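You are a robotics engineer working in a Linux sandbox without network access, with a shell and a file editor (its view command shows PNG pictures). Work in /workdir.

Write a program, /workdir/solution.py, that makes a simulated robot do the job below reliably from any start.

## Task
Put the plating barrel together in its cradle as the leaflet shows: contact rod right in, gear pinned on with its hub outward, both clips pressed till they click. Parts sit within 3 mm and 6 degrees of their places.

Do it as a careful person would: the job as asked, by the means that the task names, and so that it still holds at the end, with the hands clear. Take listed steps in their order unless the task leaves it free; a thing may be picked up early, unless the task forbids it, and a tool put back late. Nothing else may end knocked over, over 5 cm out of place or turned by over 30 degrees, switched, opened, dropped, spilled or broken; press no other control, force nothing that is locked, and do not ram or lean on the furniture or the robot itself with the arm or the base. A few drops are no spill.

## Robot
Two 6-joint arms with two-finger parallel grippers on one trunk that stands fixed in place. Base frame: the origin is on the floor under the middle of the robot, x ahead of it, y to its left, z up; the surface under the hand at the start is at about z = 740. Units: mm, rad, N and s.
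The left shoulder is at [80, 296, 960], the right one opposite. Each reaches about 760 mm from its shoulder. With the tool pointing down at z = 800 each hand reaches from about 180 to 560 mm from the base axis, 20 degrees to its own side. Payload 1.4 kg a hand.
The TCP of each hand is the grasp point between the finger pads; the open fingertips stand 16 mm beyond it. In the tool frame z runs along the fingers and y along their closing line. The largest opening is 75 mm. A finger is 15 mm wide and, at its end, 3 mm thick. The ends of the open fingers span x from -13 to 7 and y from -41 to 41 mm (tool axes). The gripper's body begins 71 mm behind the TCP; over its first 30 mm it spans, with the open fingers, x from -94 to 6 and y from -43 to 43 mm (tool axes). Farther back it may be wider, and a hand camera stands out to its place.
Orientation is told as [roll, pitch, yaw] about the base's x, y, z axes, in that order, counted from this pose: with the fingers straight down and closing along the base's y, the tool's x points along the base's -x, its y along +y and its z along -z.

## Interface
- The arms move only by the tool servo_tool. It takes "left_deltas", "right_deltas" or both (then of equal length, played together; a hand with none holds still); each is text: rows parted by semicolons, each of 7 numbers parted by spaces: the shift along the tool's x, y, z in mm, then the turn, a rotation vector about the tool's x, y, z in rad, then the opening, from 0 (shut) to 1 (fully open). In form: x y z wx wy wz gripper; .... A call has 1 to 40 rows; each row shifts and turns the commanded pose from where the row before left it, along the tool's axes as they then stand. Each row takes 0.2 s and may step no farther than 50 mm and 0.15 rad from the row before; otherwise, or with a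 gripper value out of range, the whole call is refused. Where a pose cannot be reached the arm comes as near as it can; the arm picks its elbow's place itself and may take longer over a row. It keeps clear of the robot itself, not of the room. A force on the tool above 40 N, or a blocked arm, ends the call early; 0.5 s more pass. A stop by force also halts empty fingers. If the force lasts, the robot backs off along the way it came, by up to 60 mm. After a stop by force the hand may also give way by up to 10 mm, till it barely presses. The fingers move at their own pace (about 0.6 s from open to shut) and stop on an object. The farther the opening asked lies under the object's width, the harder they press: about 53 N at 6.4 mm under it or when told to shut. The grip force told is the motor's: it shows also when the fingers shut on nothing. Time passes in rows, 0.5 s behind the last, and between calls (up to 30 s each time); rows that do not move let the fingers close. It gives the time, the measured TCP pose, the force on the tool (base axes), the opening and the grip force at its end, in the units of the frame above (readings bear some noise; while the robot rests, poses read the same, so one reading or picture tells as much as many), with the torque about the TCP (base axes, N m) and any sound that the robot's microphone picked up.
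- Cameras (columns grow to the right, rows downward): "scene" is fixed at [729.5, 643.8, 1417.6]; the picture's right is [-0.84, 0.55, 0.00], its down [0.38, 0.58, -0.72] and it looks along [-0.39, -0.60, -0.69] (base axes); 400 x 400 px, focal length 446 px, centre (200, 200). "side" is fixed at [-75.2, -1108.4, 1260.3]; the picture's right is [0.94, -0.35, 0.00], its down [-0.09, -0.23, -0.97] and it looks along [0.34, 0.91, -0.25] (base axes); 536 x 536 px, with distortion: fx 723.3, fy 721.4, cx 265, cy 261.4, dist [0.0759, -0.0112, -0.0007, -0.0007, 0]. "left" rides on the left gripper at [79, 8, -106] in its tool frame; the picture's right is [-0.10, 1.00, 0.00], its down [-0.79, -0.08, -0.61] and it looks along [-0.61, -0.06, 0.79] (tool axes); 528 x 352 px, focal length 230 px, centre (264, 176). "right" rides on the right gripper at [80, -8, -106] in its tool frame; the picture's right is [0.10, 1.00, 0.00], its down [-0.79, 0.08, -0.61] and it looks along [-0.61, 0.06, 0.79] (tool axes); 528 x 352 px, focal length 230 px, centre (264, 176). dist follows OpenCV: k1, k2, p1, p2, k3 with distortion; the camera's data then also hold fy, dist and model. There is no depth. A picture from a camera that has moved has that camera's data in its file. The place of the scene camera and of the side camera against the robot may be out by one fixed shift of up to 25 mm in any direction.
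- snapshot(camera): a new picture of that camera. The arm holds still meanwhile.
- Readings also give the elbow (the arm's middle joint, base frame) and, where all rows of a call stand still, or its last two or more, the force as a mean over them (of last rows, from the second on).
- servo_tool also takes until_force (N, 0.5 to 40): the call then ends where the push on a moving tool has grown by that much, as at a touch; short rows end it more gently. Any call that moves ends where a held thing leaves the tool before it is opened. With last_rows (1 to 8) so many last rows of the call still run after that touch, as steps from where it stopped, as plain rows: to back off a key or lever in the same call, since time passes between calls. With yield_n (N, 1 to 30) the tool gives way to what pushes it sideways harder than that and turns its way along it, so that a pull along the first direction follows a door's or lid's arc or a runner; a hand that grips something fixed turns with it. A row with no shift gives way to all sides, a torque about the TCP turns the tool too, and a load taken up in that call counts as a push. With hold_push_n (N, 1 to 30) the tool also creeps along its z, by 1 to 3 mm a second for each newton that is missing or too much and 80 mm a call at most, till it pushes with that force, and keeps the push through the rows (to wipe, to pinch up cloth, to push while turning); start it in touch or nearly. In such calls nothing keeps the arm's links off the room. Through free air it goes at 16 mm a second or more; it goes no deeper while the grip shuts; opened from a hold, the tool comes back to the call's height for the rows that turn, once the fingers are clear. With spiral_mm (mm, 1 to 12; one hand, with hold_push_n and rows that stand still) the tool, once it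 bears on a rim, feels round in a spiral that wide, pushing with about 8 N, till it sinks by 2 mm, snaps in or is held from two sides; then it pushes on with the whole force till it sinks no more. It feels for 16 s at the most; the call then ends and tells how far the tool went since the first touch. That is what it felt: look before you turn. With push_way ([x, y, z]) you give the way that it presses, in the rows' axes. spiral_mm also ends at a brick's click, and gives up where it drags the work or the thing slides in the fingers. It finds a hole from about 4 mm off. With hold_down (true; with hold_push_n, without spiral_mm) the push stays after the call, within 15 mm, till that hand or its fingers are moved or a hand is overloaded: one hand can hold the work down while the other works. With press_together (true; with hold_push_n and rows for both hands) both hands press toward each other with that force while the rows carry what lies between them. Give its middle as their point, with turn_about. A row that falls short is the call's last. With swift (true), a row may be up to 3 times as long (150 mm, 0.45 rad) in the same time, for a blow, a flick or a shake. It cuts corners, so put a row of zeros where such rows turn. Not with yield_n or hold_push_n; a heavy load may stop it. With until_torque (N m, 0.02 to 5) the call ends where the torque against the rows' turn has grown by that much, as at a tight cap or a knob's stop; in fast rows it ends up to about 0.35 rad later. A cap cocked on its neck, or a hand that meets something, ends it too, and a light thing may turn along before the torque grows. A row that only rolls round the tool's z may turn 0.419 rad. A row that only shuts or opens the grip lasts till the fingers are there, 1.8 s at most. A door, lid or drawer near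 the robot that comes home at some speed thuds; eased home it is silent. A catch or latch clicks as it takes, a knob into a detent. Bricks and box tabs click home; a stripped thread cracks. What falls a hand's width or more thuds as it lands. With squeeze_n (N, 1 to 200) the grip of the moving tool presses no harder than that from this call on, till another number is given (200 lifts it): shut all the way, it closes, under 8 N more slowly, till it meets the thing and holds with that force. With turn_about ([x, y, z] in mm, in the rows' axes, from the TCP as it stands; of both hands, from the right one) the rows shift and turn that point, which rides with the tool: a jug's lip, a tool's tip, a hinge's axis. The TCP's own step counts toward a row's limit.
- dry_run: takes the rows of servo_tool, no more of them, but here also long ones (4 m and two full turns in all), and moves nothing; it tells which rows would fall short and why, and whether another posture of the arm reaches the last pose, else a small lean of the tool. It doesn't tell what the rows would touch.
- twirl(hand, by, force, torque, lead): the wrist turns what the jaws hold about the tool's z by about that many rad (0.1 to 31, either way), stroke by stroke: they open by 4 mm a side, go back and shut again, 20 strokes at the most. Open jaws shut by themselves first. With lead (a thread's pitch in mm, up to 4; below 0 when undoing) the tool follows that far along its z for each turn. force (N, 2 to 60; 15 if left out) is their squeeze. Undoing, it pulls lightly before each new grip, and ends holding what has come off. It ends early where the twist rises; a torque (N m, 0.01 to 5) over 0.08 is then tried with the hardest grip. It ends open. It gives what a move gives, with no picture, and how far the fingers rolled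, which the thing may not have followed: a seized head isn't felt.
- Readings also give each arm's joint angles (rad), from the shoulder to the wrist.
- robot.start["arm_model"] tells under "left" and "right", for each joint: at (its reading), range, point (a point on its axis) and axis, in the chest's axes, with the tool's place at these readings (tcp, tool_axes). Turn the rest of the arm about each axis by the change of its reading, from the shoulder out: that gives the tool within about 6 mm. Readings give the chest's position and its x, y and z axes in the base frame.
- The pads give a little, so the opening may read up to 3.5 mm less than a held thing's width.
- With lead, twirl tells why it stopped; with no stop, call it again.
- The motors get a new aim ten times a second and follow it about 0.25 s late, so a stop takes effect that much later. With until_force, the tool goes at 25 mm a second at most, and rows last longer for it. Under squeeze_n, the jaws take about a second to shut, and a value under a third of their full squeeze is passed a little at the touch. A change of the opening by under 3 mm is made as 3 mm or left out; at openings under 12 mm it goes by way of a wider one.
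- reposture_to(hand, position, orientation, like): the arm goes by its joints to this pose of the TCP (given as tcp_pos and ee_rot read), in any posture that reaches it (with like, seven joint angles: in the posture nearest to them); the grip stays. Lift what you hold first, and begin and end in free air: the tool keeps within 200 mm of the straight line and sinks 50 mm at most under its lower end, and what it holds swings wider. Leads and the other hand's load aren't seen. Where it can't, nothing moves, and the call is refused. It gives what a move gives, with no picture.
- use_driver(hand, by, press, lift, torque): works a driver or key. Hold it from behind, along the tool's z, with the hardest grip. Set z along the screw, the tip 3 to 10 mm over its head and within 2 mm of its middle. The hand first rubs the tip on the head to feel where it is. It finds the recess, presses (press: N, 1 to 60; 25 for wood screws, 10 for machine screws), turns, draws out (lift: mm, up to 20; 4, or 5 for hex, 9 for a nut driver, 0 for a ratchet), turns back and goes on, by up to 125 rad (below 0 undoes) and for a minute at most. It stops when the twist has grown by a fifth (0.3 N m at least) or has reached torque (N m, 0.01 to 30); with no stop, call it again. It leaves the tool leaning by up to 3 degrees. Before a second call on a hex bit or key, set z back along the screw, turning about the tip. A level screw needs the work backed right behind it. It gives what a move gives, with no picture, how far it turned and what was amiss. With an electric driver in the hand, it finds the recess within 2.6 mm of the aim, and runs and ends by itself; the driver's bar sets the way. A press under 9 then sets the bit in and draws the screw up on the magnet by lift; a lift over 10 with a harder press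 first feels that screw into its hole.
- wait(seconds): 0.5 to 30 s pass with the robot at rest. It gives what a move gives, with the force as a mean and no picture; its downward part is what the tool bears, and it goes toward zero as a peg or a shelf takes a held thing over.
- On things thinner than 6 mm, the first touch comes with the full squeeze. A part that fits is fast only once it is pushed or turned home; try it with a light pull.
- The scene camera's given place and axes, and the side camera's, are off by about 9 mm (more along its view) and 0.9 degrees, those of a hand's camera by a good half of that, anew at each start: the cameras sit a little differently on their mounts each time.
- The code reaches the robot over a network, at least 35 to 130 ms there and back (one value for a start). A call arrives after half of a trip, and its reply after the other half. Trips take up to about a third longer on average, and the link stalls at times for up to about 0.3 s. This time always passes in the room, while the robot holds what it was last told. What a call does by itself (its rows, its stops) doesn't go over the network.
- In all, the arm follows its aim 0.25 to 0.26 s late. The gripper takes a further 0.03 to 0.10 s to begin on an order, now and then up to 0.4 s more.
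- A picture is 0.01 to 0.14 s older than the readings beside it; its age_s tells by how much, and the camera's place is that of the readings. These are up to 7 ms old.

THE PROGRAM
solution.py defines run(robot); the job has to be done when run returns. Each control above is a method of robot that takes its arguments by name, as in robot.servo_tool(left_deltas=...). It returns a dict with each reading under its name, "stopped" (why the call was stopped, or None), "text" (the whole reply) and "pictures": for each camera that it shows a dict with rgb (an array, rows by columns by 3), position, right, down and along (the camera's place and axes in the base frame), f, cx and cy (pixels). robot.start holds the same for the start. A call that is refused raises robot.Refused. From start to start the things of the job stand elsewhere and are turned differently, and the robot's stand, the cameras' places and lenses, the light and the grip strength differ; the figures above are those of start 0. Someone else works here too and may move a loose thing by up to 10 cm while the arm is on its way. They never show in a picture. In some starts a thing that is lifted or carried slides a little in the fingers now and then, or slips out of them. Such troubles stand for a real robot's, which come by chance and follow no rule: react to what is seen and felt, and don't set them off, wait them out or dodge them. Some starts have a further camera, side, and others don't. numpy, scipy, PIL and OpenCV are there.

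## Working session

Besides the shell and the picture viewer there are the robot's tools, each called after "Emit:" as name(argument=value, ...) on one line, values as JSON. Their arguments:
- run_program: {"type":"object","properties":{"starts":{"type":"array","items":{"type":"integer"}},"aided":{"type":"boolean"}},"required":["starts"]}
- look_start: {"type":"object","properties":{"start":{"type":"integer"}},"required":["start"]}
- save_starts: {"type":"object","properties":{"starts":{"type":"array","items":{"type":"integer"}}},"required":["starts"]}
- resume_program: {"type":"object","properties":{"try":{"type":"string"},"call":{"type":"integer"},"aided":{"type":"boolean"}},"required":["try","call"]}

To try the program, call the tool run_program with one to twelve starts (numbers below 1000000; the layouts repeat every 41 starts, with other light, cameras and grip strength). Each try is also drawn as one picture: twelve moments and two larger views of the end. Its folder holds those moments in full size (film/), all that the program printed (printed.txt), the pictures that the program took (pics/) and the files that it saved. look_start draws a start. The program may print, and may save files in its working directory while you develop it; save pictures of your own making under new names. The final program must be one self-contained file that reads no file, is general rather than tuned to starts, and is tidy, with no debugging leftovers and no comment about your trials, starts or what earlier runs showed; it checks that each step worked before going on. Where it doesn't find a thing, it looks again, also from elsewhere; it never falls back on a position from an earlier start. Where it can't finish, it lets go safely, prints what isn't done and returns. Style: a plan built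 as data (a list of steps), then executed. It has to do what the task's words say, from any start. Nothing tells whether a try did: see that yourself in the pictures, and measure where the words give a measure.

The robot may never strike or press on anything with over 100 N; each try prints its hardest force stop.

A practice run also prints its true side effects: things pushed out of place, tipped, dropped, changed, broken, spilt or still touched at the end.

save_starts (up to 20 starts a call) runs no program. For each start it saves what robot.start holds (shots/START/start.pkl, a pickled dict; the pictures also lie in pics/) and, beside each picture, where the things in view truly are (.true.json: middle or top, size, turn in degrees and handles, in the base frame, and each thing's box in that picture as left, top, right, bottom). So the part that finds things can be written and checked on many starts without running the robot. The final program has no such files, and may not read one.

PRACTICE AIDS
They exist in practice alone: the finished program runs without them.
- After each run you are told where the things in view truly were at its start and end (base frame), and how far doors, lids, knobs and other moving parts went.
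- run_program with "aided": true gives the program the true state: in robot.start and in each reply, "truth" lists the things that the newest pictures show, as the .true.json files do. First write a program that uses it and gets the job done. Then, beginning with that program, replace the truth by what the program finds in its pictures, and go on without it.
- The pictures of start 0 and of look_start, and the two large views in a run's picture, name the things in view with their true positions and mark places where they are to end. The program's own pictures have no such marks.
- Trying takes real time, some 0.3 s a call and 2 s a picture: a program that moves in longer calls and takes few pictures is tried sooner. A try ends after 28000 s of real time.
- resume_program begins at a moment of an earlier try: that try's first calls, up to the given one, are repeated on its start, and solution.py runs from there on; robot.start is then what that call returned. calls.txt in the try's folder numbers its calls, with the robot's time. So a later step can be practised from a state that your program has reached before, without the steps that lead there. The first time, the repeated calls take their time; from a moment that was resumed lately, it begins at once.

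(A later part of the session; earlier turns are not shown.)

```bash
cd /workdir; cat src/g_look.py src/h_plan.py
```

```text
def from_above(steepness):
    return lambda directions: -np.abs(directions[:, 2] - steepness)


class Looker(Mover):
    """Finds the drum, by it the errors of the arms and of their cameras, and then the loose parts."""

    def __init__(self, robot):
        super().__init__(robot)
        self.sights = [Sight(arm, robot.start["pictures"][hand]) for hand, arm in self.arms.items()]
        self.drum, self.hints = None, []
        unknown = blocks(((200, 1200), (-900, 900), (TABLE, TABLE + 130)))
        unknown.solid([(x, y, z) for x, z in ((510, TABLE), (1200, TABLE), (1200, 1660)) for y in (-900, 900)])
        self.fixtures["unknown"] = (unknown, HERE)

    def snap(self, arm):
        return Sight(arm, self.robot.snapshot(camera=arm.hand)["pictures"][arm.hand])

    def in_the_way(self, but=()):
        """The things that are known well enough to count as covers."""
        fixed = [each for name, each in self.fixtures.items() if name not in ("robot", "unknown", *but)]
        return fixed + [(thing.kind.shape, thing.pose) for thing in self.things
                        if thing.trust > 0.2 and thing.state != "held" and thing not in but]

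    def vantages(self, arm, target, distances, margin, count=1500):
        """Free postures in which the hand's camera has the target clear of the fingers, and the camera's poses."""
        draw = self.random.uniform
        turns = (spin(2, draw(-np.pi, np.pi, count)) @ spin(0, self.random.normal(0, 0.35, count))
                 @ spin(1, draw(-0.9, 0.7, count)) @ DOWN @ arm.mount)
        rays = unit(np.c_[draw(-0.25, 0.25, count), draw(-0.42, -0.2, count), np.ones(count)])
        turns[:, :3, 3] = target
        cameras = turns @ shift(-rays * draw(*distances, (count, 1)))
        postures, reach = arm.reach(cameras @ inv(arm.mount))
        good = (reach > 0.12) & (postures[:, 2] > -1.1)
        good[good] = self.room(arm, postures[good], 75, alone=not self.other(arm).thing) > margin
        return postures[good], cameras[good]

    def take(self, arm):
        """Make way for this arm, unless the other is at work."""
        if not self.other(arm).thing:
            self.park(self.other(arm))

    def look_at(self, target, distances, liking, but=()):
        """Take a picture of the target with a free hand; liking rates the directions from the target to the camera."""
        blockers, choices = self.in_the_way(but), []
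        blockers += [(gripper_shape(arm.side, arm.width), arm.tool()) for arm in self.arms.values() if arm.thing]
        for arm in [arm for arm in self.arms.values() if not arm.thing]:
            postures, cameras = self.vantages(arm, target, distances, 24)
            merits = (liking(unit(cameras[:, :3, 3] - target)) + self.random.normal(0, 0.04, len(cameras))
                      - 0.06 * np.abs(postures - arm.posture).max(1) + 0.1 * arm.side * np.tanh((target[1] - self.drum[1, 3]) / 100))
            for k in np.argsort(-merits)[:60]:
                eye = cameras[k, :3, 3]
                if not any(shape.hides(put(inv(pose), eye), put(inv(pose), target[None]))[0] for shape, pose in blockers):
                    choices.append((merits[k], arm, postures[k]))
                    break
        if not choices:
            return self.look_at(target, 1.3 * np.array(distances), liking, but) if distances[0] < 250 else None
        _, arm, posture = max(choices, key=lambda choice: choice[0])
        self.take(arm)
        arm.opening = 75
        self.travel(arm, posture)
        return self.snap(arm)

    # ---- the drum and the arms' errors

    def seat_camera(self, arm):
        """Where the camera sits on the hand, from the fingers in its pictures."""
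        pictures = [s.picture for s in self.sights if s.arm is arm and s.width > 74]
        edges = gripper_shape(arm.side, 75)
        edges.solids = []
        nominal = inv(nominal_mount(arm.side))
        moves = shift(*combos(np.arange(-12, 12.1, 1.5), np.arange(-12, 12.1, 1.5), np.arange(-21, 22, 3)))
        guesses = [inv(arm.mount)] + pictures[-1].search(edges, nominal, moves, keep=2)
        fits = [Fit(edges, pictures, (), guess, nominal, sure(8, 8, 8, 0.008, 0.008, 0.008), BLURS) for guess in guesses]
        arm.mount = inv(max(fits, key=lambda fit: fit.quality).pose)

    def spot_drum(self, sight, places, reach):
        prior = sure(*[reach] * 3, *[reach / 600] * 3)
        fit = max((sight.fit(DRUM, place, sight.covers(), prior, reach, (4, *BLURS)) for place in places),
                  key=lambda fit: fit.quality * min(1, fit.amount / 100))
        if fit.quality > 0.37 and fit.amount > 100:
            sight.drum = fit
        return sight.drum

    def calibrate(self):
        """The drum's place and the arms' errors that best explain all sights of the drum."""
        groups = []
        for arm in self.arms.values():
            seen = [s for s in self.sights if s.arm is arm and s.drum]
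            spread = [np.linalg.inv(s.drum.information + sure(*[9] * 3, *[0.05] * 3))
                      + np.diag(np.square([0.4] * 3 + [0.002] * 3)) for s in seen]
            groups.append((arm, np.array([s.posture for s in seen]), np.array([s.drum.pose for s in seen]), spread))

        def unpack(x):
            return shift(x[36], x[37], TABLE + 68) @ spin(2, x[38]), x[:36].reshape(2, 18) * Arm.DOUBT

        def misses(x):
            drum, errors = unpack(x)
            out = [x[:36]]
            for (arm, postures, views, spread), e in zip(groups, errors):
                if len(views):
                    miss = untwist(inv(arm.frames(postures, e)[-1] @ arm.mount @ views) @ drum)
                    out.append(np.linalg.solve(np.linalg.cholesky(spread), miss[..., None]).ravel())
            return np.concatenate(out)

        guess = np.r_[np.concatenate([arm.errors / Arm.DOUBT for arm in self.arms.values()]), self.drum[:2, 3], 0]
        self.drum, errors = unpack(least_squares(misses, guess, loss="soft_l1", f_scale=2.5, x_scale="jac").x)
        for arm, e in zip(self.arms.values(), errors):
            arm.errors = e
        self.fixtures.update(drum=(DRUM, self.drum), jig=(JIG, self.drum))

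    def find_drum(self):
        middle = (490, 50, TABLE + 68)
        places = shift(*combos((-95, 0, 95), (-100, 0, 100), [0])) @ shift(middle)
        for attempt in range(6):
            arm = self.arms[HANDS[attempt % 2]]
            postures, cameras = self.vantages(arm, middle, (340, 400), 40)
            steep = unit(cameras[:, :3, 3] - middle)[:, 2]
            self.take(arm)
            self.travel(arm, postures[np.argmax(steep - 0.15 * np.abs(postures - arm.posture).max(1))], 40)
            sight = self.snap(arm)
            self.sights.append(sight)
            self.seat_camera(arm)
            if self.spot_drum(sight, places, 60):
                self.drum = sight.camera @ sight.drum.pose
                self.calibrate()
                unknown = blocks(((-300, 600), (-900, 900), (-68, 22)))
                unknown.solid([(x, y, z) for x, z in ((130, -68), (325, 200), (600, 200), (600, -68)) for y in (-330, 330)])
                self.fixtures["unknown"] = (unknown, self.drum)
                return
        raise Trouble("the drum was not found")

    def learn_arm(self, arm, wanted=7):
        """Look at the drum in very different postures."""
        self.take(arm)
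        for attempt in range(wanted + 5):
            seen = [s.posture for s in self.sights if s.arm is arm and s.drum]
            if len(seen) >= wanted:
                break
            margin = 25 if len(seen) > 2 else 45
            postures, _ = self.vantages(arm, self.drum[:3, 3], (210, 330), margin)
            novelty = np.linalg.norm((postures[:, None] - np.array(seen or [arm.posture])) * [3, 2, 2, 1, 1.5, 0.7], axis=2)
            effort = np.abs(postures - arm.posture).max(1)
            self.travel(arm, postures[np.argmax(np.minimum(novelty.min(1), 2.2) * bool(seen) - 0.35 * effort)], margin)
            self.sights.append(self.snap(arm))
            if not seen:
                self.seat_camera(arm)
            if self.spot_drum(self.sights[-1], [self.drum], 20 if len(seen) > 2 else 45):
                self.calibrate()
        if len(seen) < 4:
            raise Trouble(f"the {arm.hand} camera did not show the drum")
        self.seat_camera(arm)
        self.calibrate()
        self.learn_cast(arm)

    def learn_cast(self, arm):
        """The chroma that this camera gives to the lit parts of the drum."""
        points, samples = put(self.drum, np.c_[tuple(combos(range(-21, 22, 7), range(-66, 67, 6), (0, 20, 45)))]), []
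        for sight in self.sights:
            if sight.arm is arm and sight.drum:
                pixels = sight.picture.project(put(inv(sight.camera), points[sight.shows(points, sight.covers())]))
                light = sight.picture.at(sight.picture.rgb, pixels).max(1)
                samples.append(sight.picture.at(sight.picture.chroma, pixels)[(light > np.median(light)) & (light < 245)])
        arm.cast = np.median(np.vstack(samples), 0)

    def find_leaflet(self):
        """The leaflet is only an obstacle. Without a clear sight of it, all the room behind the drum counts as one."""
        x, y, yaw = combos(np.arange(125, 200, 4), np.arange(-130, 131, 5), np.arange(-5, 6) * DEG)
        poses, marks, total = self.drum @ shift(x, y, -68) @ spin(2, yaw), 0, 0
        for sight in self.sights:
            back = inv(sight.camera)
            points, _, normals, weights = sight.picture.outline(LEAFLET, back @ poses[len(poses) // 2],
                                                                sight.covers(self.in_the_way()))
            if len(points) > 10:
                marks += weights.sum() * sight.picture.agreement(sight.picture.project(put(back @ poses, points)),
                                                                 normals, weights, 2.5)
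                total += weights.sum()
        if np.max(marks) > 0.3 * total:
            self.fixtures["leaflet"] = (LEAFLET, poses[np.argmax(marks)])
        else:
            behind = Shape(8.0)
            behind.solid(put(poses[np.abs(x - 145) < 2], np.vstack(LEAFLET.hulls)).reshape(-1, 3).round())
            self.fixtures["leaflet"] = (behind, HERE)

    # ---- the loose parts

    def on_table(self, point):
        x, y, _ = put(inv(self.drum), point)
        return -200 < x < 400 and -560 < y < 340

    def scan(self, sight, kinds):
        """Bring the places of the loose parts of these kinds up to date from one picture."""
        for kind in kinds:
            things = [thing for thing in self.things if thing.kind is kind and thing.state == "loose"]
            covers = sight.covers(self.in_the_way(things), 2.0) if things else None
            for thing in things:
                if thing.pose is not None and sight.distance(thing.middle) < 330:
                    mark, pose = sight.judge(kind, thing.pose, covers, 5)
                    if mark > FAIR:
                        self.note(thing, sight, mark, pose)
                    elif sight.shows(put(thing.pose, kind.marks), covers).mean() > 0.8:
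                        thing.trust *= 0.4
            for patch in sight.leads(kind, covers) if things else ():
                place = sight.on_level(patch, TABLE + 10).mean(0)
                known = any(thing.sight is sight and sight.explains(kind, thing.pose, patch) > 0.6 for thing in things)
                if known and sight.distance(place) > 250 or not self.on_table(place):
                    continue
                mark, pose = sight.recognise(kind, kind.rests[0], patch, covers)
                for rest in kind.rests[1:] if any(thing.upset for thing in things) else ():
                    other, lying = sight.recognise(kind, rest, patch, covers)
                    if other > 1.15 * mark:
                        mark, pose = other / 1.1, lying
                if mark > FAIR:
                    near = [thing for thing in things if thing.pose is not None
                            and np.linalg.norm(thing.middle - put(pose, kind.middle)) < 0.45 * kind.size]
                    self.note(min(near or things, key=lambda thing: thing.trust), sight, mark, pose, True)
                elif mark > FAINT and not known:
                    self.hints.append((mark, kind, place))

    def note(self, thing, sight, mark, pose, rival=False):
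        trust = mark * min(1, 240 / sight.distance(pose[:3, 3])) ** 0.5
        if trust > thing.trust * (1 if rival or thing.sight is sight else 0.85):
            thing.pose, thing.trust, thing.sight = pose, trust, sight
            kind = thing.kind
            if kind.holder and abs(pose[2, 3] - TABLE - kind.rests[0][2, 3]) < 3.5 and not thing.moved:
                self.fixtures[kind.name + " holder"] = (kind.holder, pose)

    def search(self, missing, near=None, looks=16):
        """Look over the table, first around the place given and by turns at hints, while missing() lists any kinds."""
        spots = put(self.drum, np.c_[tuple(combos(range(-165, 300, 25), range(-480, 320, 25), [-58]))])
        centre, width = (put(self.drum, (0, -50, 0)), (170, 270)) if near is None else (near, (110, 110))
        unseen = 1 / (1 + (((spots - centre)[:, :2] / width) ** 2).sum(1)) ** 2
        unseen[clearance(spots[:, None], 0, [(*self.fixtures[name], 0) for name in ("drum", "leaflet")]) < 8] = 0
        close, visited = np.linalg.norm(spots[:, None] - spots, axis=2) < 110, []
        for look in range(looks):
            if not missing():
                break
            best = np.argmax((close @ unseen) * (unseen > 0.3 * unseen.max()))
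            hints = [(mark, place) for mark, kind, place in self.hints
                     if kind in missing() and all(np.linalg.norm(place - other) > 40 for other in visited)]
            if hints and look % 2 == (near is None):
                visited.append(max(hints, key=lambda hint: hint[0])[1])
                sight = self.look_at(visited[-1], (160, 230), from_above(0.92))
            else:
                sight = self.look_at(spots[best], (220, 300), from_above(0.95))
                unseen[close[best]] *= 0.8 if sight else 0.2
            if sight:
                self.scan(sight, KINDS)
                rays = spots - sight.camera[:3, 3]
                plain = (np.linalg.norm(rays, axis=1) < 380) & (unit(rays)[:, 2] < -0.6)
                unseen[plain & sight.shows(spots, sight.covers(self.in_the_way(), 6))] *= 0.12
        self.hints.clear()

    def survey(self):
        self.find_drum()
        for arm in self.arms.values():
            self.learn_arm(arm)
        self.find_leaflet()
        self.sights.clear()
        self.search(lambda: [thing.kind for thing in self.things if thing.trust < FAIR], looks=10)
        del self.fixtures["unknown"]

    def locate(self, kind):
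        """A loose part of this kind, freshly seen from close by."""
        things = [thing for thing in self.things if thing.kind is kind and thing.state == "loose"]

        def likeliest():
            return max(things, key=lambda thing: thing.trust)

        def missing():
            return [kind] * int(likeliest().trust < 0.15)

        for _ in range(6):
            if missing():
                lost = likeliest()
                lost.upset = True
                self.search(missing, None if lost.pose is None else lost.middle)
            if missing():
                break
            thing, reach = likeliest(), 120 + 0.5 * kind.size
            self.hints.clear()
            sight = self.look_at(thing.middle, (reach, reach + 50), from_above(0.75 if kind is BAFFLE else 0.92), things)
            if sight:
                for each in things:
                    each.trust = min(each.trust, FAIR)
                self.scan(sight, [kind] + [other for other in KINDS if other is not kind])
                if likeliest().sight is sight and likeliest().trust > FAIR:
                    thing = likeliest()
                    thing.pose = sight.tell_apart(kind, thing.pose, sight.covers(self.in_the_way([thing])))
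                    return thing
            thing.trust *= 0.75
        raise Trouble(f"the {kind.name} was not found")


# ---------------------------------------------------------------- choosing hands and grips

@dataclass(eq=False)
class Choice:
    merit: float
    arm: Arm
    grip: int             # the number of one of the part's grips
    goal: np.ndarray      # the part's pose: in the drum's frame for a seat, in the room's for the table


class Planner(Looker):
    HOVER = 26.0    # the distance from the mouth to which they are carried
    SPARE = 11.0    # by so much the fingers are opened wider than a part

    def fitness(self, arm, ways, widths, but, close=()):
        """How well the arm can go through each row of tool poses; minus infinity where it cannot."""
        if len(ways) > 1500:
            halves = zip(np.array_split(ways, 2), np.array_split(widths, 2))
            return np.concatenate([self.fitness(arm, *half, but, close) for half in halves])
        postures, reach = arm.reach(ways)
        reach, merits = reach.min(1), np.full(len(ways), -np.inf)
        good = (reach > 0.07) & (np.abs(np.diff(postures, axis=1)).max((1, 2)) < 0.7) & (postures[..., 2].min(1) > -1.2)
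        for width in np.unique(widths[good]):
            some = np.flatnonzero(good & (widths == width))
            some = some[self.room(arm, postures[some], width, but=but, alone=True).min(1) > 0.3]
            wide = self.room(arm, postures[some], width, but=(*but, *close), alone=True).min(1)
            merits[some] = 0.6 + 0.45 * np.log(np.minimum(1, reach[some] / 0.3)) + 0.1 * np.minimum(wide, 10)
        return merits

    def on_the_table(self, arm, thing, tools, widths):
        """The fitness of tool poses for taking the thing up, or for setting it down."""
        ways = shift(0, 0, np.array([0, 15, thing.lift])) @ tools[:, None]
        return self.fitness(arm, ways, widths + self.SPARE, [thing], ["table", thing.kind.name + " holder"])

    def at_the_seat(self, arm, thing, step):
        """For each grip the best fitness for putting the part in, and the seat's turn that gives it."""
        kind = thing.kind
        seats = step.seat @ kind.turns
        usable = np.flatnonzero(np.isfinite(kind.shorts))
        depths = np.linspace(kind.shorts[usable], step.entry + self.HOVER, 3).T
        ways = self.drum @ shift(-depths[..., None] * step.way) @ (seats[:, None] @ kind.grips[usable])[:, :, None]
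        ways = ways.reshape(-1, 3, 4, 4)
        close = ["drum"] + [other for other in self.things if other.state == "placed"]
        merits = np.full((len(seats), len(kind.grips)), -np.inf)
        merits[:, usable] = self.fitness(arm, ways, np.tile(kind.widths[usable] + 7, len(seats)), [thing], close).reshape(len(seats), -1)
        return merits.max(0), seats[merits.argmax(0)]

    def choose(self, thing, step):
        """The best hand and grip to put the thing in; else to set it down where one will do. True for the former."""
        kind = thing.kind
        options = [(arm, self.on_the_table(arm, thing, thing.pose @ kind.grips, kind.widths) - kind.costs,
                    *self.at_the_seat(arm, thing, step)) for arm in self.arms.values()]
        choices = []
        for arm, taking, placing, seats in options:
            merits = taking + placing + self.random.normal(0, 0.02, len(taking))
            k = merits.argmax()
            choices.append(Choice(merits[k], arm, k, seats[k]))
        direct = max(choices, key=lambda choice: choice.merit)
        if direct.merit > 0.3:
            return direct, True
        detour = self.detour(thing, options)
        if detour.merit > direct.merit + 0.8 and (thing.detours < 2 or direct.merit == -np.inf):
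            return detour, False
        if direct.merit == -np.inf:
            raise Trouble(f"no hand can take the {kind.name}")
        return direct, True

    def free_places(self, thing, rest, count):
        """Poses on the table, in front of the drum or beside it, well away from other things."""
        draw = self.random.uniform
        poses = (self.drum @ shift(draw(-140, 100, 3000), draw(-300, 280, 3000), -68) @ spin(2, draw(-np.pi, np.pi, 3000))
                 @ shift(-put(rest, thing.kind.middle) * [1, 1, 0]) @ rest)
        balls = put(poses, thing.kind.balls[:, :3])
        inside = put(inv(self.drum), balls.reshape(-1, 3)).reshape(balls.shape)
        free = clearance(balls, 2.0, self.obstacles([thing])) > 18
        return poses[free & (inside[..., 0].min(1) > -155) & (inside[..., 1].max(1) < 295)][:count]

    def detour(self, thing, options):
        """A way to set the thing down elsewhere, so that it can be taken anew and put in."""
        kind, best = thing.kind, Choice(-np.inf, None, 0, None)

        def few(merits, rest, count):
            balls = hand_balls(30)
            lowest = (put(rest @ kind.grips, balls[:, :3])[..., 2] - balls[:, 3]).min(1)
            merits = np.where(lowest > 0.3, merits, -np.inf) + self.random.normal(0, 0.25, len(merits))
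            return [k for k in np.argsort(-merits)[:count] if merits[k] > -np.inf]

        def best_for(arm, poses, grips, merits):
            pose, grip = combos(np.arange(len(poses)), np.array(grips, int))
            table = self.on_the_table(arm, thing, poses[pose] @ kind.grips[grip], kind.widths[grip]) + merits[grip]
            table = table.reshape(len(poses), -1)
            return table.max(1), np.array(grips)[table.argmax(1)]

        for rest in kind.rests[bool(kind.holder):]:
            poses = self.free_places(thing, rest, 200)
            again = np.full(len(poses), -np.inf)
            for arm, _, placing, _ in options:
                grips = few(placing - kind.costs, rest, 24)
                if grips and len(poses):
                    again = np.maximum(again, best_for(arm, poses, grips, placing - kind.costs)[0])
            poses, again = poses[again > -np.inf], again[again > -np.inf]
            for arm, taking, _, _ in options:
                grips = few(taking, rest, 24)
                if grips and len(poses):
                    merits, grips = best_for(arm, poses, grips, taking)
                    merits = np.minimum(merits, again) + 0.2 * again
                    k = merits.argmax()
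                    if merits[k] > best.merit:
                        best = Choice(merits[k], arm, grips[k], poses[k])
        return best
```

```bash
cd /workdir; cat src/i_handle.py; cat dev/x4.py dev/rec.py
```

```text
# ---------------------------------------------------------------- taking parts up and setting them down

class Handler(Planner):
    PADS = np.array([0.0, 0.0, 10.0])

    def miss(self, arm, tool, point):
        return put(tool, point) - put(arm.tool(), point)

    def back_out(self, arm):
        """Leave a tight place by the straight way that was noted on going in."""
        way_out, arm.way_out = arm.way_out, None
        if way_out is not None:
            way = between(arm.frames(arm.aimed)[-1], way_out, 12)
            for tool in way[arm.reach(way)[1] > 0.02][-1:]:
                self.glide(arm, tool)

    def relax(self, arm):
        """Stop pressing on anything."""
        arm.trim = np.zeros(6)
        self.follow(arm, np.array([arm.posture]), rest=1)

    def lower(self, arm, tool, point):
        """Come down to a pose from above; gives how far above it the hand was held up."""
        self.aim(arm, shift(0, 0, 20) @ tool, point, tries=2)
        for height in (13, 7, 3, 0):
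            goal = shift(0, 0, height) @ tool
            self.glide(arm, goal, rest=0)
            lag = -self.miss(arm, goal, point)[2]
            if lag + 0.5 * arm.force[2] > 5.3:
                break
            self.correct(arm, goal, point, EZ)
        return height + lag

    def take_up(self, thing, choice):
        arm, kind = choice.arm, thing.kind
        grip, width = kind.grips[choice.grip], kind.widths[choice.grip]
        above = arm.reach(shift(0, 0, LIFT) @ thing.pose @ grip)[0]
        self.take(arm)
        arm.opening = next((wide for wide in (75, 60, 45) if wide > width + self.SPARE
                            and self.room(arm, above[None], wide, but=[thing])[0] > 6), width + self.SPARE)
        self.travel(arm, above)
        sight = self.snap(arm)
        covers = sight.covers(self.in_the_way([thing]))
        mark, pose = sight.judge(kind, thing.pose, covers, 6)
        pose = sight.tell_apart(kind, pose, covers)
        far, turn = gap(pose, thing.pose)
        if mark < 0.2 or far > 8 or turn > 0.3:
            thing.trust *= 0.5
            self.scan(sight, [kind])
            raise Trouble(f"the {kind.name} is not where it was")
        thing.pose = pose
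        tool = shift(0, 0, -0.8) @ pose @ grip
        arm.opening, arm.way_out = width + self.SPARE, shift(0, 0, thing.lift) @ tool
        if self.lower(arm, tool, self.PADS) > 4.5:
            raise Trouble(f"the fingers met something above the {kind.name}")
        x, _, z = inv(grip)[:3, :3] @ inv(pose)[:3, :3] @ self.miss(arm, pose @ grip, self.PADS)
        self.grip(arm, 0)
        thing.moved = True
        if not (max(width - 4.5, 1.5) < arm.width < width + 2.5 or np.isinf(kind.shorts[choice.grip]) and 8 < arm.width < 53):
            self.grip(arm, max(width + self.SPARE, arm.width + 6))
            raise Trouble(f"the fingers missed the {kind.name}")
        thing.state, arm.thing, arm.held, arm.gripped = "held", thing, shift(x, 0, z) @ inv(grip), arm.width
        self.back_out(arm)
        thing.lift = LIFT

    def fit_held(self, sight, arm, tool, covers, prior, sideways=(0,)):
        """Fit a part that may have slid along the pads; tool is the hand's frame as this camera sees it."""
        kind, view = arm.thing.kind, tool @ arm.held
        x, y, z, turn = combos(np.arange(-9, 9.1, 1.5), sideways, np.arange(-6, 12.1, 1.5), np.arange(-0.4, 0.41, 0.025))
        slides = tool @ shift(x, y, z) @ about(self.PADS, spin(1, turn)) @ inv(tool)
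        fits = [Fit(kind.shape, sight.picture, covers, guess, guess, prior, BLURS)
                for guess in [view] + sight.picture.search(kind.shape, view, slides, covers)]
        slid = [np.linalg.norm(put(fit.pose, kind.marks) - put(view, kind.marks), axis=1).mean() for fit in fits]
        marks = [sight.rate(kind, fit, covers) for fit in fits]
        best = np.argmax(marks * (1 - 0.2 * np.tanh(np.array(slid) / 6)))
        return marks[best], fits[best]

    def see_held(self, sight):
        """Bring the part's pose in the hand up to date."""
        arm = sight.arm
        prior = turned(sure(2, 0.6, 2, 0.025, 0.05, 0.025), shift(-self.PADS) @ arm.held)
        mark, fit = self.fit_held(sight, arm, inv(arm.mount), sight.covers(self.in_the_way(), 0.0), prior)
        if mark > 0.2:
            arm.held = arm.mount @ fit.pose

    def let_go(self, arm, state, trust):
        """Open the fingers as far as there is room, and back out; the part stays where it is."""
        thing = arm.thing
        self.relax(arm)
        opening = next((arm.width + spare for spare in (20, 15, 11)
                        if self.room(arm, arm.posture[None], arm.width + spare + 3, but=[thing, "table"])[0] > 0), arm.width + 7)
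        thing.pose, thing.state, thing.trust, arm.thing = arm.tool() @ arm.held, state, trust, None
        self.grip(arm, opening)
        self.back_out(arm)

    def set_down(self, arm, pose):
        self.travel(arm, arm.reach(shift(0, 0, LIFT) @ pose @ inv(arm.held))[0])
        if arm.thing.kind is not BAFFLE:
            self.see_held(self.snap(arm))
        tool = shift(0, 0, -1) @ pose @ inv(arm.held)
        arm.way_out = shift(0, 0, LIFT) @ tool
        self.lower(arm, tool, self.PADS)
        self.let_go(arm, "loose", 0.4)

    def put_away(self, arm):
        """Set the held part down where it came from, or else on a free place that suits the hold."""
        thing, kind = arm.thing, arm.thing.kind
        poses = np.concatenate([self.free_places(thing, rest, 400) for rest in kind.rests[bool(kind.holder):]])
        origin = self.fixtures.get(kind.name + " holder", (None, thing.pose))[1]
        poses = np.concatenate([[origin], poses @ kind.turns[self.random.integers(len(kind.turns), size=len(poses))]])
        merits = self.on_the_table(arm, thing, poses @ inv(arm.held), np.full(len(poses), arm.gripped))
        merits[0] += 1 if origin[2, 3] < TABLE + 50 else -1
        self.set_down(arm, poses[merits.argmax()])

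    def recover(self):
        """After trouble: note what was lost, and bring the hands into free air."""
        reply = self.robot.wait(seconds=0.8)
        for arm in self.arms.values():
            arm.read(reply)
            if arm.thing and arm.width < min(5, arm.gripped / 2):
                thing, arm.thing = arm.thing, None
                fallen = put(arm.tool() @ arm.held, thing.kind.middle)
                thing.pose, thing.state, thing.trust = shift(fallen[0], fallen[1], TABLE) @ thing.kind.rests[-1], "loose", 0.0
            try:
                self.back_out(arm)
            except Trouble as trouble:
                print(trouble)
# development only: traces
_run=run;_T0=_tm.process_time();_KN={BAFFLE:'baffle plate',ROD:'contact rod',GEAR:'drive gear',PIN:'lock pin',DOOR:'barrel door',CLIP:'door clip'}
_F=[];_Fi=Fit.__init__
def _fi(s,shape,pictures,covers,*a):
    _Fi(s,shape,pictures,covers,*a);s.shape,s.covers,s.picture=shape,covers,pictures;_F.append(s);_F[:]=[f for f in _F[-60:] if f.picture is pictures]
    if shape is not DRUM and len(getattr(pictures,'fits',range(99)))<20: pictures.fits.append(s)
Fit.__init__=_fi
def _log(s,*a):
    with open('trace.txt','a') as f: print('%3d %4.0fs'%(len(s.robot.log),s.robot.t),*a,file=f)
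def _over(s,sight,tag,pick):
    L=[f for f in _F if f.picture is sight.picture and pick(f)]
    if L:
        f=L[-1];s.robot.note(tag=tag,pic=sight.n,px=sight.picture.outline(f.shape,f.pose,f.covers)[1].astype(np.float32),q=f.quality,view=f.pose);return f
def _v(x,n=1): return '['+' '.join('%.*f'%(n,a) for a in x)+']'
def _d(A,B): x=untwist(inv(A)@B);return _v(x[:3])+_v(x[3:]/DEG)
_As=Assembler
class Assembler(_As):
    def snap(s,arm):
        g=super().snap(arm);g.n=len(s.robot.log)-1;s.last=g;g.fits=g.picture.fits=[];getattr(s,'watched',[]).append(g);del getattr(s,'watched',[])[:-2]
        s.robot.note(tag='snap',pic=g.n,hand=arm.hand,posture=g.posture,width=g.width,errors=arm.errors,mount=arm.mount,cast=arm.cast,drum=s.drum,held=arm.held if arm.thing else None,
            things=[(KINDS.index(t.kind),t.pose,t.trust,t.state) for t in s.things],fixtures={k:v[1] for k,v in s.fixtures.items()});return g
    def err(s,t):
        T=s.robot.truth
        if t.pose is None or _KN[t.kind] not in T or 'barrel drum' not in T: return ''
        if not hasattr(s,'off'): s.off=s.drum[:3,3]-(np.array(T['barrel drum'][0]['centre'])+[0,13,-6])
        return min((t.middle-s.off-np.r_[x['centre'],750][:3] for x in T[_KN[t.kind]]),key=np.linalg.norm).round(1)
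    def find_leaflet(s): super().find_leaflet();s.qs=_v([g.drum.quality if g.drum else 0 for g in s.sights[2:]],2)
    def survey(s):
        super().survey();_log(s,'survey cpu %.0f'%(_tm.process_time()-_T0),'drum',_v(s.drum[:3,3]),'leaflet',s.fixtures['leaflet'][0] is LEAFLET,_v((inv(s.drum)@s.fixtures['leaflet'][1])[:2,3],0),'q',s.qs,'cast',[_v(a.cast,2) for a in s.arms.values()])
        for t in s.things: _log(s,'  ',t.kind.name,'%.2f'%t.trust,'' if t.pose is None else _v(put(inv(s.drum),t.middle),0),s.err(t))
    def locate(s,kind):
        t=super().locate(kind);_log(s,'locate',kind.name,'%.2f'%t.trust,_v(put(inv(s.drum),t.middle),0),s.err(t));_over(s,t.sight,'locate',lambda f:np.allclose(t.sight.camera@f.pose,t.pose));return t
    def choose(s,t,step):
        c,d=super().choose(t,step);k=t.kind;T=t.pose@k.grips[c.grip]
        _log(s,'choose',c.arm.hand,'direct' if d else 'detour','merit %.1f width %.0f lean %.0f spot'%(c.merit,k.widths[c.grip],np.degrees(np.arcsin(-T[2,0]))),'cpu %.0f'%(_tm.process_time()-_T0));s.cur=t;s.was=t.pose;return c,d
    def lower(s,arm,tool,point):
        if not arm.thing:
            f=_over(s,s.last,'pregrasp',lambda f:np.allclose(s.last.camera@f.pose,s.cur.pose));_log(s,' pregrasp q %.2f'%(f.quality if f else 0),_d(s.was,s.cur.pose),s.err(s.cur))
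        h=super().lower(arm,tool,point);_log(s,' lower %.1f'%h,'miss',_v(s.miss(arm,tool,point)),'F',_v(arm.force,0));return h
    def grip(s,arm,o,**k): super().grip(arm,o,**k);_log(s,' grip %.0f -> %.1f'%(o,arm.width))
    def see_held(s,g):
        a=g.arm;H=a.held;super().see_held(g);f=_over(s,g,'held',lambda f:np.allclose(a.mount@f.pose,a.held));k=a.thing.kind;m=f.quality if f else 0
        _log(s,' held %.2f'%m,'tip',_v(put(a.held,k.tip)-put(H,k.tip)),'turn',_v(untwist(a.held@inv(H))[3:]/DEG),'w %.1f'%a.width);return m
    def see_drum(s,g,step):
        D=super().see_drum(g,step);L=[f for f in _F if f.picture is g.picture and f.shape is DRUM];f=max(L,key=lambda f:f.quality*min(1,f.amount/100)**.5);_over(s,g,'drum',lambda x:x is f)
        e=_over(s,g,'door',lambda f:f.shape is RIBS and np.allclose(g.camera@f.pose,D@PLAN[4].seat)) if step.clicks else None;p=put(step.seat,step.kind.tip)-step.entry*step.way
        _log(s,' drum %.2f/%.0f'%(f.quality,f.amount),'door %.2f'%e.quality if e else '','mouth',_v(put(D,p)-put(s.drum,p)),_v(untwist(inv(s.drum)@D)[3:]/DEG));s.D=D;return D
    def move(s,c,depth,tries=0,*a):
        n=len(s.robot.log);super().move(c,depth,tries,*a);m=s.miss(c.arm,c.tool(depth),c.point)
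        t='%.0f:%.1f%s%s'%(depth,c.reached,_v(np.delete(-m,np.abs(c.way).argmax())),'F%.0f'%c.push)+('*' if s.robot.log[-1][2].get('heard') else '')
        if hasattr(s,'rows'): s.rows.append(t)
        else: _log(s,'  move',t,'x%d'%(len(s.robot.log)-n),'aside',_v(np.zeros(3)+c.aside),'trim',_v(c.arm.trim[:3]))
    def _rows(s,name,f,*a):
        old=s.__dict__.get('rows');s.rows=[];r=None
        try: r=f(*a);return r
        finally:
            rows=s.rows;del s.rows
            if old is not None: s.rows=old
            _log(s,' '+name,r,' '.join(rows if len(rows)<14 else rows[:8]+['..']+rows[-4:]))
    def advance(s,*a): return s._rows('advance',super().advance,*a)
    def push_home(s,*a): return s._rows('push',super().push_home,*a)
    def in_line(s,c):
        r=super().in_line(c);_log(s,' in line',r,_v(put(inv(s.D)@c.arm.tool()@c.arm.held,c.step.kind.heel[0])));return r
    def put_away(s,a): _log(s,'put away');super().put_away(a)
    def inspect(s,step,t):
        d=super().inspect(step,t);g=s.last;back=inv(g.camera)@s.D;L=[f for f in _F if f.picture is g.picture and f.shape is step.kind.shape]
        if L:
            f=max(L,key=lambda f:f.quality*min(1,.4+g.paint(step.kind,f.pose,f.covers)[0]));_over(s,g,'inspect',lambda x:x is f);P=inv(back)@f.pose
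            tr=[(np.round(np.array(x['centre'])+getattr(s,'off',0)-s.drum[:3,3],1).tolist(),x['yaw'],x.get('tilt')) for x in s.robot.truth.get(_KN[step.kind],[]) if len(x['centre'])==3]
            _log(s,'inspect',d is not None,'q %.2f'%f.quality,_v(P[:3,3]-step.seat[:3,3]),_v(untwist(P@inv(step.seat))[3:]/DEG),tr)
        return d
    def watch(s,a,step,drum):
        H=a.held;s.watched=[];super().watch(a,step,drum);k=step.kind;q=[]
        for g in s.watched:
            L=[f for f in g.fits if f.shape is k.shape];f=max(L,key=lambda f:f.quality*min(1,f.amount/100)**.5);q.append('%.2f/%.0f'%(f.quality,f.amount)+_v(unit(g.camera[:3,3]-put(a.tool()@H,k.tip))))
            s.robot.note(tag='watch',pic=g.n,px=g.picture.outline(f.shape,f.pose,f.covers)[1].astype(np.float32),q=f.quality,view=f.pose)
        _log(s,' watch',*q,'tip',_v(put(a.tool()@a.held,k.tip)-put(a.tool()@H,k.tip)),'turn',_v(untwist(a.tool()@a.held@inv(a.tool()@H))[3:]/DEG))
    def press(s,*a): _log(s,'press');super().press(*a)
    def recover(s):
        if 'where it was' in repr(__import__('sys').exc_info()[1]): _log(s,[('%.2f/%.0f'%(f.quality,f.amount),_d(s.was,s.last.camera@f.pose)) for f in s.last.fits[:5]])
        _log(s,'TROUBLE',repr(__import__('sys').exc_info()[1]));super().recover()
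    def carry_out(s,step):
        k=PLAN.index(step)
        if k>=STOP: raise Trouble('stop')
        if step in s.done: return
        _log(s,'STEP',k,step.name)
        with open('state%d.pkl'%k,'wb') as f: _P(f).dump(({a:b for a,b in s.__dict__.items() if a not in('robot','last','watched','rows')},s.robot.truth))
        super().carry_out(step)
_ID=[*KINDS,*PLAN,DRUM,JIG,LEAFLET,BAFFLE.holder,ROD.holder]
class _P(_pk.Pickler):
    def persistent_id(s,o):
        if isinstance(o,Sight): return 'none'
        if type(o) is Arm: return ('arm',o.hand,{k:v for k,v in o.__dict__.items()})
        if type(o) is Thing: return ('thing',id(o),dict(o.__dict__))
        for i,x in enumerate(_ID):
            if o is x: return i
        if type(o) is Shape: return ('shape',dict(o.__dict__))
class _U(_pk.Unpickler):
    seen={}
    def persistent_load(s,p):
        if p=='none': return None
        if isinstance(p,int): return _ID[p]
        if p[0]=='shape': o=Shape(1);o.__dict__.update(p[1]);return o
        if p[:2] not in s.seen:
            o=s.seen[p[:2]]=Arm(p[1],s.start) if p[0]=='arm' else Thing(None);o.__dict__.update(p[2])
        return s.seen[p[:2]]
def _resume(s):
    u=_U(open(RESUME,'rb'));u.start=s.robot._first;d,s.robot.truth=u.load();s.__dict__.update(d);s.sights=[]
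    for a in s.arms.values(): a.read(s.robot.start)
STOP=99;RESUME=None
def run(robot):
    R=Rec(robot)
    if RESUME:
        R._first=_pk.load(open(RESUME.rsplit('/',1)[0]+'/log.pkl','rb'))['start'];R.start={**R._first,**{k:v for k,v in robot.start.items() if k!='pictures'}};Assembler.survey=_resume
    try: _run(R)
    finally: R.save();print('t %.0f cpu %.0f MB %d'%(R.t,_tm.process_time()-_T0,__import__('resource').getrusage(0).ru_maxrss//1024))
# development only: records every call
import pickle as _pk,time as _tm
np.set_printoptions(suppress=True,precision=2,linewidth=200)
class Rec:
    def __init__(s,robot):
        s._r=robot;s.start=robot.start;s.Refused=robot.Refused;s.log=[];s.notes=[];s.t=0;s.truth={};s._t(robot.start)
    def _t(s,r):
        names={t['name'] for t in r.get('truth') or []}
        for n in names:
            L=[t for t in r['truth'] if t['name']==n]
            if len(L)>=len(s.truth.get(n,[])): s.truth[n]=L
    def __getattr__(s,name):
        def call(**kw):
            r=getattr(s._r,name)(**kw);s.t=r.get('t',s.t);s._t(r)
            k=dict(r)
            if name!='snapshot': k.pop('pictures',None)
            s.log.append((name,kw,k));return r
        return call
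    def note(s,**kw): s.notes.append(dict(n=len(s.log),**kw))
    def save(s): _pk.dump(dict(start=s.start,log=s.log,notes=s.notes),open('log.pkl','wb'))
```

```bash
cd /workdir; cat src/j_assemble.py
```

```text
# ---------------------------------------------------------------- putting parts in

@dataclass(eq=False)
class Course:
    """The straight way on which a hand brings what it holds, or its fingertips, to a step's seat."""

    arm: Arm
    step: Step
    seat: np.ndarray          # where the held frame ends, in the drum's frame
    tip: np.ndarray           # the point that leads, in the held frame
    drum: np.ndarray          # the drum's pose as this hand last saw it
    askew: float = 0.0
    aside: np.ndarray = 0.0
    told: float = 0.0         # the depth last commanded

    def tool(self, depth):
        along = shift(self.aside - np.multiply.outer(depth, self.step.way))
        return self.drum @ along @ spin(2, self.askew) @ self.seat @ inv(self.arm.held)

    @property
    def point(self):
        return put(self.arm.held, self.tip)

    @property
    def way(self):
        return self.drum[:3, :3] @ self.step.way

    @property
    def reached(self):
        return (put(self.tool(0), self.point) - put(self.arm.tool(), self.point)) @ self.way

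    @property
    def push(self):
        return -self.arm.force @ self.way


class Assembler(Handler):
    TRIES = 8
    FEELERS = np.array([(0, 1), (0, -1), (1, 0), (-1, 0), (1, 1), (-1, -1), (-1, 1), (1, -1), (0, 2), (0, -2), (2, 0), (-2, 0)])

    def __init__(self, robot):
        super().__init__(robot)
        self.done = {}

    def see_drum(self, sight, step):
        """The drum's frame as this picture shows it; for a clip, by the door's ribs between which it goes."""
        held = [(arm.thing.kind.shape, arm.tool() @ arm.held) for arm in self.arms.values() if arm.thing]
        held += [(gripper_shape(arm.side, arm.width), arm.tool()) for arm in self.arms.values() if arm is not sight.arm]
        covers = sight.covers(self.in_the_way(["drum"]) + held, 0.8)
        fit = sight.fit(DRUM, self.drum, covers, sure(2, 2, 2, 0.01, 0.01, 0.01), 4)
        drum = sight.camera @ fit.pose if fit.quality > 0.25 and fit.amount > 40 else self.drum
        for under, door in self.done.items():
            if step.clicks and door.kind is DOOR:
                covers = sight.covers(self.in_the_way(["drum", door]) + held, 0.8)
                view, prior = inv(sight.camera) @ drum @ under.seat, sure(0.4, 2.5, 0.4, 0.003, 0.003, 0.008)
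                fit = max((Fit(RIBS, sight.picture, covers, view @ shift(0, y, 0), view, prior, BLURS[2:])
                           for y in np.linspace(-3, 3, 7)), key=lambda each: sight.rate(DOOR, each, covers))
                if fit.quality > 0.2:
                    drum = sight.camera @ fit.pose @ inv(under.seat)
        return drum

    def watch(self, arm, step, drum):
        """Let the other hand see, from two sides, how the held part stands to the drum; corrects the hold by that."""
        kind = arm.thing.kind
        part, known = inv(drum) @ arm.tool() @ arm.held, None
        doubt = turned(sure(2.5, 2.5, 2.5, 0.025, 0.04, 0.025), shift(-self.PADS) @ arm.held)
        target, closing = put(arm.tool() @ arm.held, kind.tip), arm.tool()[:3, 1]
        liking = lambda directions: np.abs(directions @ closing) + 0.4 * np.minimum(directions[:, 2], 0.5)
        for _ in range(2):
            sight = self.look_at(target, (170, 270), liking)
            if sight is None:
                break
            seen = self.see_drum(sight, step)
            tool = seen @ part @ inv(arm.held)
            others = [(shape, seen @ inv(self.drum) @ pose) for shape, pose in self.in_the_way()]
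            covers = sight.covers(others + [(gripper_shape(arm.side, arm.width), tool)], 1.5)
            if known is None:
                mark, fit = self.fit_held(sight, arm, inv(sight.camera) @ tool, covers, doubt, (-2.5, 0, 2.5))
            else:
                fit = sight.fit(kind.shape, seen @ part, covers, known, 4, rate=lambda each: sight.rate(kind, each, covers))
                mark = sight.rate(kind, fit, covers)
            if mark > 0.25:
                part = inv(seen) @ sight.camera @ fit.pose
                known = np.linalg.inv(np.linalg.inv(doubt + fit.information) + np.diag(np.square([0.4] * 3 + [0.003] * 3)))
                avoided = np.c_[step.way, unit(sight.camera[:3, 3] - target)]
                liking = lambda directions: -((directions @ avoided) ** 2).sum(1)
        arm.held = inv(arm.tool()) @ drum @ part
        self.park(self.other(arm))

    def measure(self, course):
        """Bring the hold and the drum's pose up to date with the hand's own camera."""
        sight = self.snap(course.arm)
        if course.arm.thing and not course.step.watched:
            self.see_held(sight)
        course.drum = self.see_drum(sight, course.step)

    def move(self, course, depth, tries=0, free=np.zeros(3)):
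        course.told = depth
        if tries:
            self.aim(course.arm, course.tool(depth), course.point, 0.7, tries, free)
        else:
            self.glide(course.arm, course.tool(depth), rest=0)

    def line_up(self, course, short, watched):
        """Measure close before the mouth, and come into line with it."""
        arm, step = course.arm, course.step
        self.move(course, step.entry + 13, 1)
        self.measure(course)
        if watched:
            self.watch(arm, step, course.drum)
        postures, reach = arm.reach(course.tool(np.linspace(short, step.entry, 3)))
        if reach.min() < 0.02 or self.room(arm, postures, arm.width, but=[arm.thing], alone=True).min() < -4:
            raise Trouble(f"the {step.kind.name} has slid in the fingers")
        if not watched:
            self.move(course, step.entry + 7, 2)
            course.drum = self.see_drum(self.snap(arm), step)
        self.move(course, step.entry + 5, 4)

    def advance(self, course, end):
        """Go on in strides to a depth; false if something holds the hand up before it."""
        mouth = course.step.slot if course.step.askew and not course.askew else course.step.entry
        while course.reached > end:
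            stride = 2.5 if course.reached > mouth - 5 else np.clip(course.reached - end, 2.5, 8)
            self.move(course, course.told - stride)
            inside = course.reached < mouth - 3
            if 0.5 * (course.reached - course.told) + 0.25 * course.push > (4.6 if inside else 3.4):
                break
            self.correct(course.arm, course.tool(course.told), course.point, course.way, 2.0 * inside)
        return course.reached <= end

    def push_home(self, course):
        """Push with the step's force; false if a click was due and did not come."""
        step = course.step
        if step.clicks:
            self.measure(course)
            self.move(course, 4, 4)
            self.advance(course, 2)
        while course.push < step.force and course.reached - course.told < 5 + 0.65 * step.force:
            if step.clicks and self.clicked or course.told < -12 - step.force:
                break
            self.move(course, course.told - 3.5)
        return self.clicked or not step.clicks

    def feel_in(self, course, end, feelers, home=False):
        """Advance to a depth, and there push the part home; where it is held up, try a little to the side."""
        across = np.array([EX, np.cross(course.step.way, -EX)]) * course.step.play
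        stuck, middle, self.clicked = np.inf, course.aside, False
        for feeler in [None, *feelers]:
            if feeler is not None:
                stuck = min(stuck, course.reached)
                course.aside = middle + feeler @ across
                self.move(course, max(stuck, 0) + 6, 1, course.way)
            if self.advance(course, end) and (not home or self.push_home(course)):
                return True
        return False

    def straighten(self, course):
        """Turn a part that has passed the mouth askew into line with its slot."""
        for course.askew in (course.askew / 2, 0.0):
            self.move(course, course.step.slot + 7, 1)
        course.aside = 0.0
        course.arm.way_out = course.tool(course.step.entry + self.HOVER)

    def in_line(self, course):
        """Whether the hand's camera shows the part on the line of its slot, and not beside it."""
        part = inv(self.see_drum(self.snap(course.arm), course.step)) @ course.arm.tool() @ course.arm.held
        return abs(put(part, course.step.kind.heel[0])[1] - course.seat[1, 3]) < 3.2

    def put_in(self, arm, step, seat, short):
        """Bring the held part to its seat, or as near as its grip allows, and let go."""
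        hover = step.entry + self.HOVER
        course = Course(arm, step, seat, step.kind.tip, self.drum, step.askew * np.array([1, -1, 0.6, -0.6, 0]))
        postures, reach = arm.reach(course.tool(hover))
        roomy = self.room(arm, postures, arm.width, alone=True) > 5
        course.askew = course.askew[np.argmax(np.minimum(reach, 0.3) * roomy + np.abs(course.askew))]
        self.travel(arm, arm.reach(course.tool(hover))[0])
        arm.way_out, entered = course.tool(hover), False
        for attempt in range(3):
            course.aside, feelers = 0.0, self.FEELERS[:4 + 4 * attempt]
            if entered:
                self.move(course, step.slot + 7, 1)
            else:
                self.line_up(course, short, step.watched or attempt > 0)
            if step.askew and not entered:
                entered = self.feel_in(course, step.entry - 6, feelers)
                if not entered:
                    continue
                self.straighten(course)
            if entered:
                self.measure(course)
                self.move(course, step.slot + 5, 3)
            if self.feel_in(course, short + min(4, step.entry / 2), feelers, not short) and (not entered or self.in_line(course)):
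                arm.way_out = course.tool(max(short + 32, min(step.entry, 45)))
                self.let_go(arm, "placed", 1.0)
                return
        raise Trouble(f"the {step.kind.name} would not go in")

    def inspect(self, step, thing):
        """Look at a part that was put in; gives its pose in the drum's frame, or None if it is not seen there."""
        kind = step.kind
        highest = put(self.drum @ step.seat, np.vstack(kind.shape.hulls))[:, 2].max()
        top = np.r_[put(self.drum @ step.seat, kind.heel[0])[:2], highest + 2]
        sight = self.look_at(top, (150, 200), lambda directions: np.abs(directions) @ step.view, [thing])
        if sight is None:
            return None
        drum = self.see_drum(sight, step)
        others = [(DRUM, drum)] + [(other.kind.shape, drum @ inv(self.drum) @ other.pose)
                                   for other in self.done.values() if other is not thing]
        covers, back = sight.covers(others, -0.3), inv(sight.camera) @ drum
        prior = turned(sure(*(0.7 + 3 * np.abs(step.way)), 0.03, 0.03, 0.03), frame(step.seat[:3, :3], np.zeros(3)))
        found = []
        for depth in np.arange(0, min(step.entry + 5, 64), 3.0):
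            view = back @ shift(-depth * step.way) @ step.seat
            fit = Fit(kind.shape, sight.picture, covers, view, view, prior, (2, 1.2, 0.7, 0.5))
            found.append((sight.rate(kind, fit, covers) * (1 if depth else 1.1), inv(back) @ fit.pose))
        mark, pose = max(found, key=lambda each: each[0])
        return pose if mark > 0.2 else None

    def press(self, step, thing, depth):
        """Push a part home with the fingertips."""
        heel, opening = step.kind.heel
        rolls, leans = combos(np.arange(24) * 15 * DEG, np.arange(-42, 73, 6) * DEG)
        facing = frame(np.c_[EX, np.cross(step.way, EX), step.way], put(step.seat, heel))
        seats = facing @ spin(2, rolls) @ spin(1, -leans)
        holds = shift(np.where(leans > 0, 7.0, -6.5) * np.minimum(1, np.abs(leans) / 0.1), 0, 16.2)
        ways = self.drum @ shift(-np.outer([0, depth + 4, depth + self.HOVER], step.way)) @ (seats @ inv(holds))[:, None]
        close = ["drum"] + list(self.done.values())
        merits = [self.fitness(arm, ways, np.full(len(ways), opening), [thing], close) - np.abs(leans - 0.2)
                  for arm in self.arms.values()]
        hand, k = np.unravel_index(np.argmax(merits), (2, len(ways)))
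        if merits[hand][k] == -np.inf:
            raise Trouble(f"no hand can press the {step.kind.name}")
        arm = self.arms[HANDS[hand]]
        course = Course(arm, step, seats[k], np.zeros(3), self.drum)
        self.take(arm)
        arm.opening, arm.held = opening, holds[k]
        arm.way_out = course.tool(depth + self.HOVER)
        self.travel(arm, arm.reach(arm.way_out)[0])
        self.measure(course)
        self.move(course, depth + 6, 3)
        self.advance(course, 3)
        self.push_home(course)
        self.back_out(arm)

    def settle(self, step, thing):
        """See that a part that was put in is home. If it isn't, press it, or else leave it to be taken anew."""
        pressed = 0
        for _ in range(6):
            pose = self.inspect(step, thing)
            if pose is None:
                continue
            thing.pose = self.drum @ pose
            depth = (step.seat - pose)[:3, 3] @ step.way
            tilt = np.linalg.norm(np.cross(untwist(pose @ inv(step.seat))[3:], step.way))
            if depth < (2.8 if pressed else 1.9) and tilt < 0.09:
                return
            if pressed == 3:
                break
            if depth > 1:
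                self.press(step, thing, depth)
                pressed += 1
        if pose is None:
            thing.state, thing.trust = "loose", 0.0
        elif step.way[2]:
            thing.state, thing.trust, thing.lift = "loose", 0.4, max(LIFT, step.entry + 15)
        raise Trouble(f"the {step.kind.name} is not in its place")

    def carry_out(self, step):
        thing = None
        for _ in range(self.TRIES):
            try:
                for arm in self.arms.values():
                    if arm.thing:
                        self.put_away(arm)
                while thing is None or thing.state != "placed":
                    thing = self.locate(step.kind)
                    choice, direct = self.choose(thing, step)
                    self.take_up(thing, choice)
                    if direct:
                        self.put_in(choice.arm, step, choice.goal, step.kind.shorts[choice.grip])
                    else:
                        thing.detours += 1
                        self.set_down(choice.arm, choice.goal)
                if not step.clicks:
                    self.settle(step, thing)
                self.done[step] = thing
                return
            except TROUBLES as trouble:
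                print(f"{step.name}: {trouble}")
                self.recover()
        raise Trouble(f"gave up on the {step.kind.name}")

    def finish(self):
        """Set down what is still held and take the hands away."""
        for arm in self.arms.values():
            for _ in range(2):
                try:
                    if arm.thing:
                        self.put_away(arm)
                    self.park(arm)
                    break
                except TROUBLES as trouble:
                    print(trouble)
                    self.recover()


def run(robot):
    assembler = Assembler(robot)
    try:
        assembler.survey()
        for step in PLAN:
            assembler.carry_out(step)
    except TROUBLES as trouble:
        print(trouble)
    assembler.finish()
    undone = [step.name for step in PLAN if step not in assembler.done]
    print("Not done: " + "; ".join(undone) if undone else "The barrel is put together.")
```

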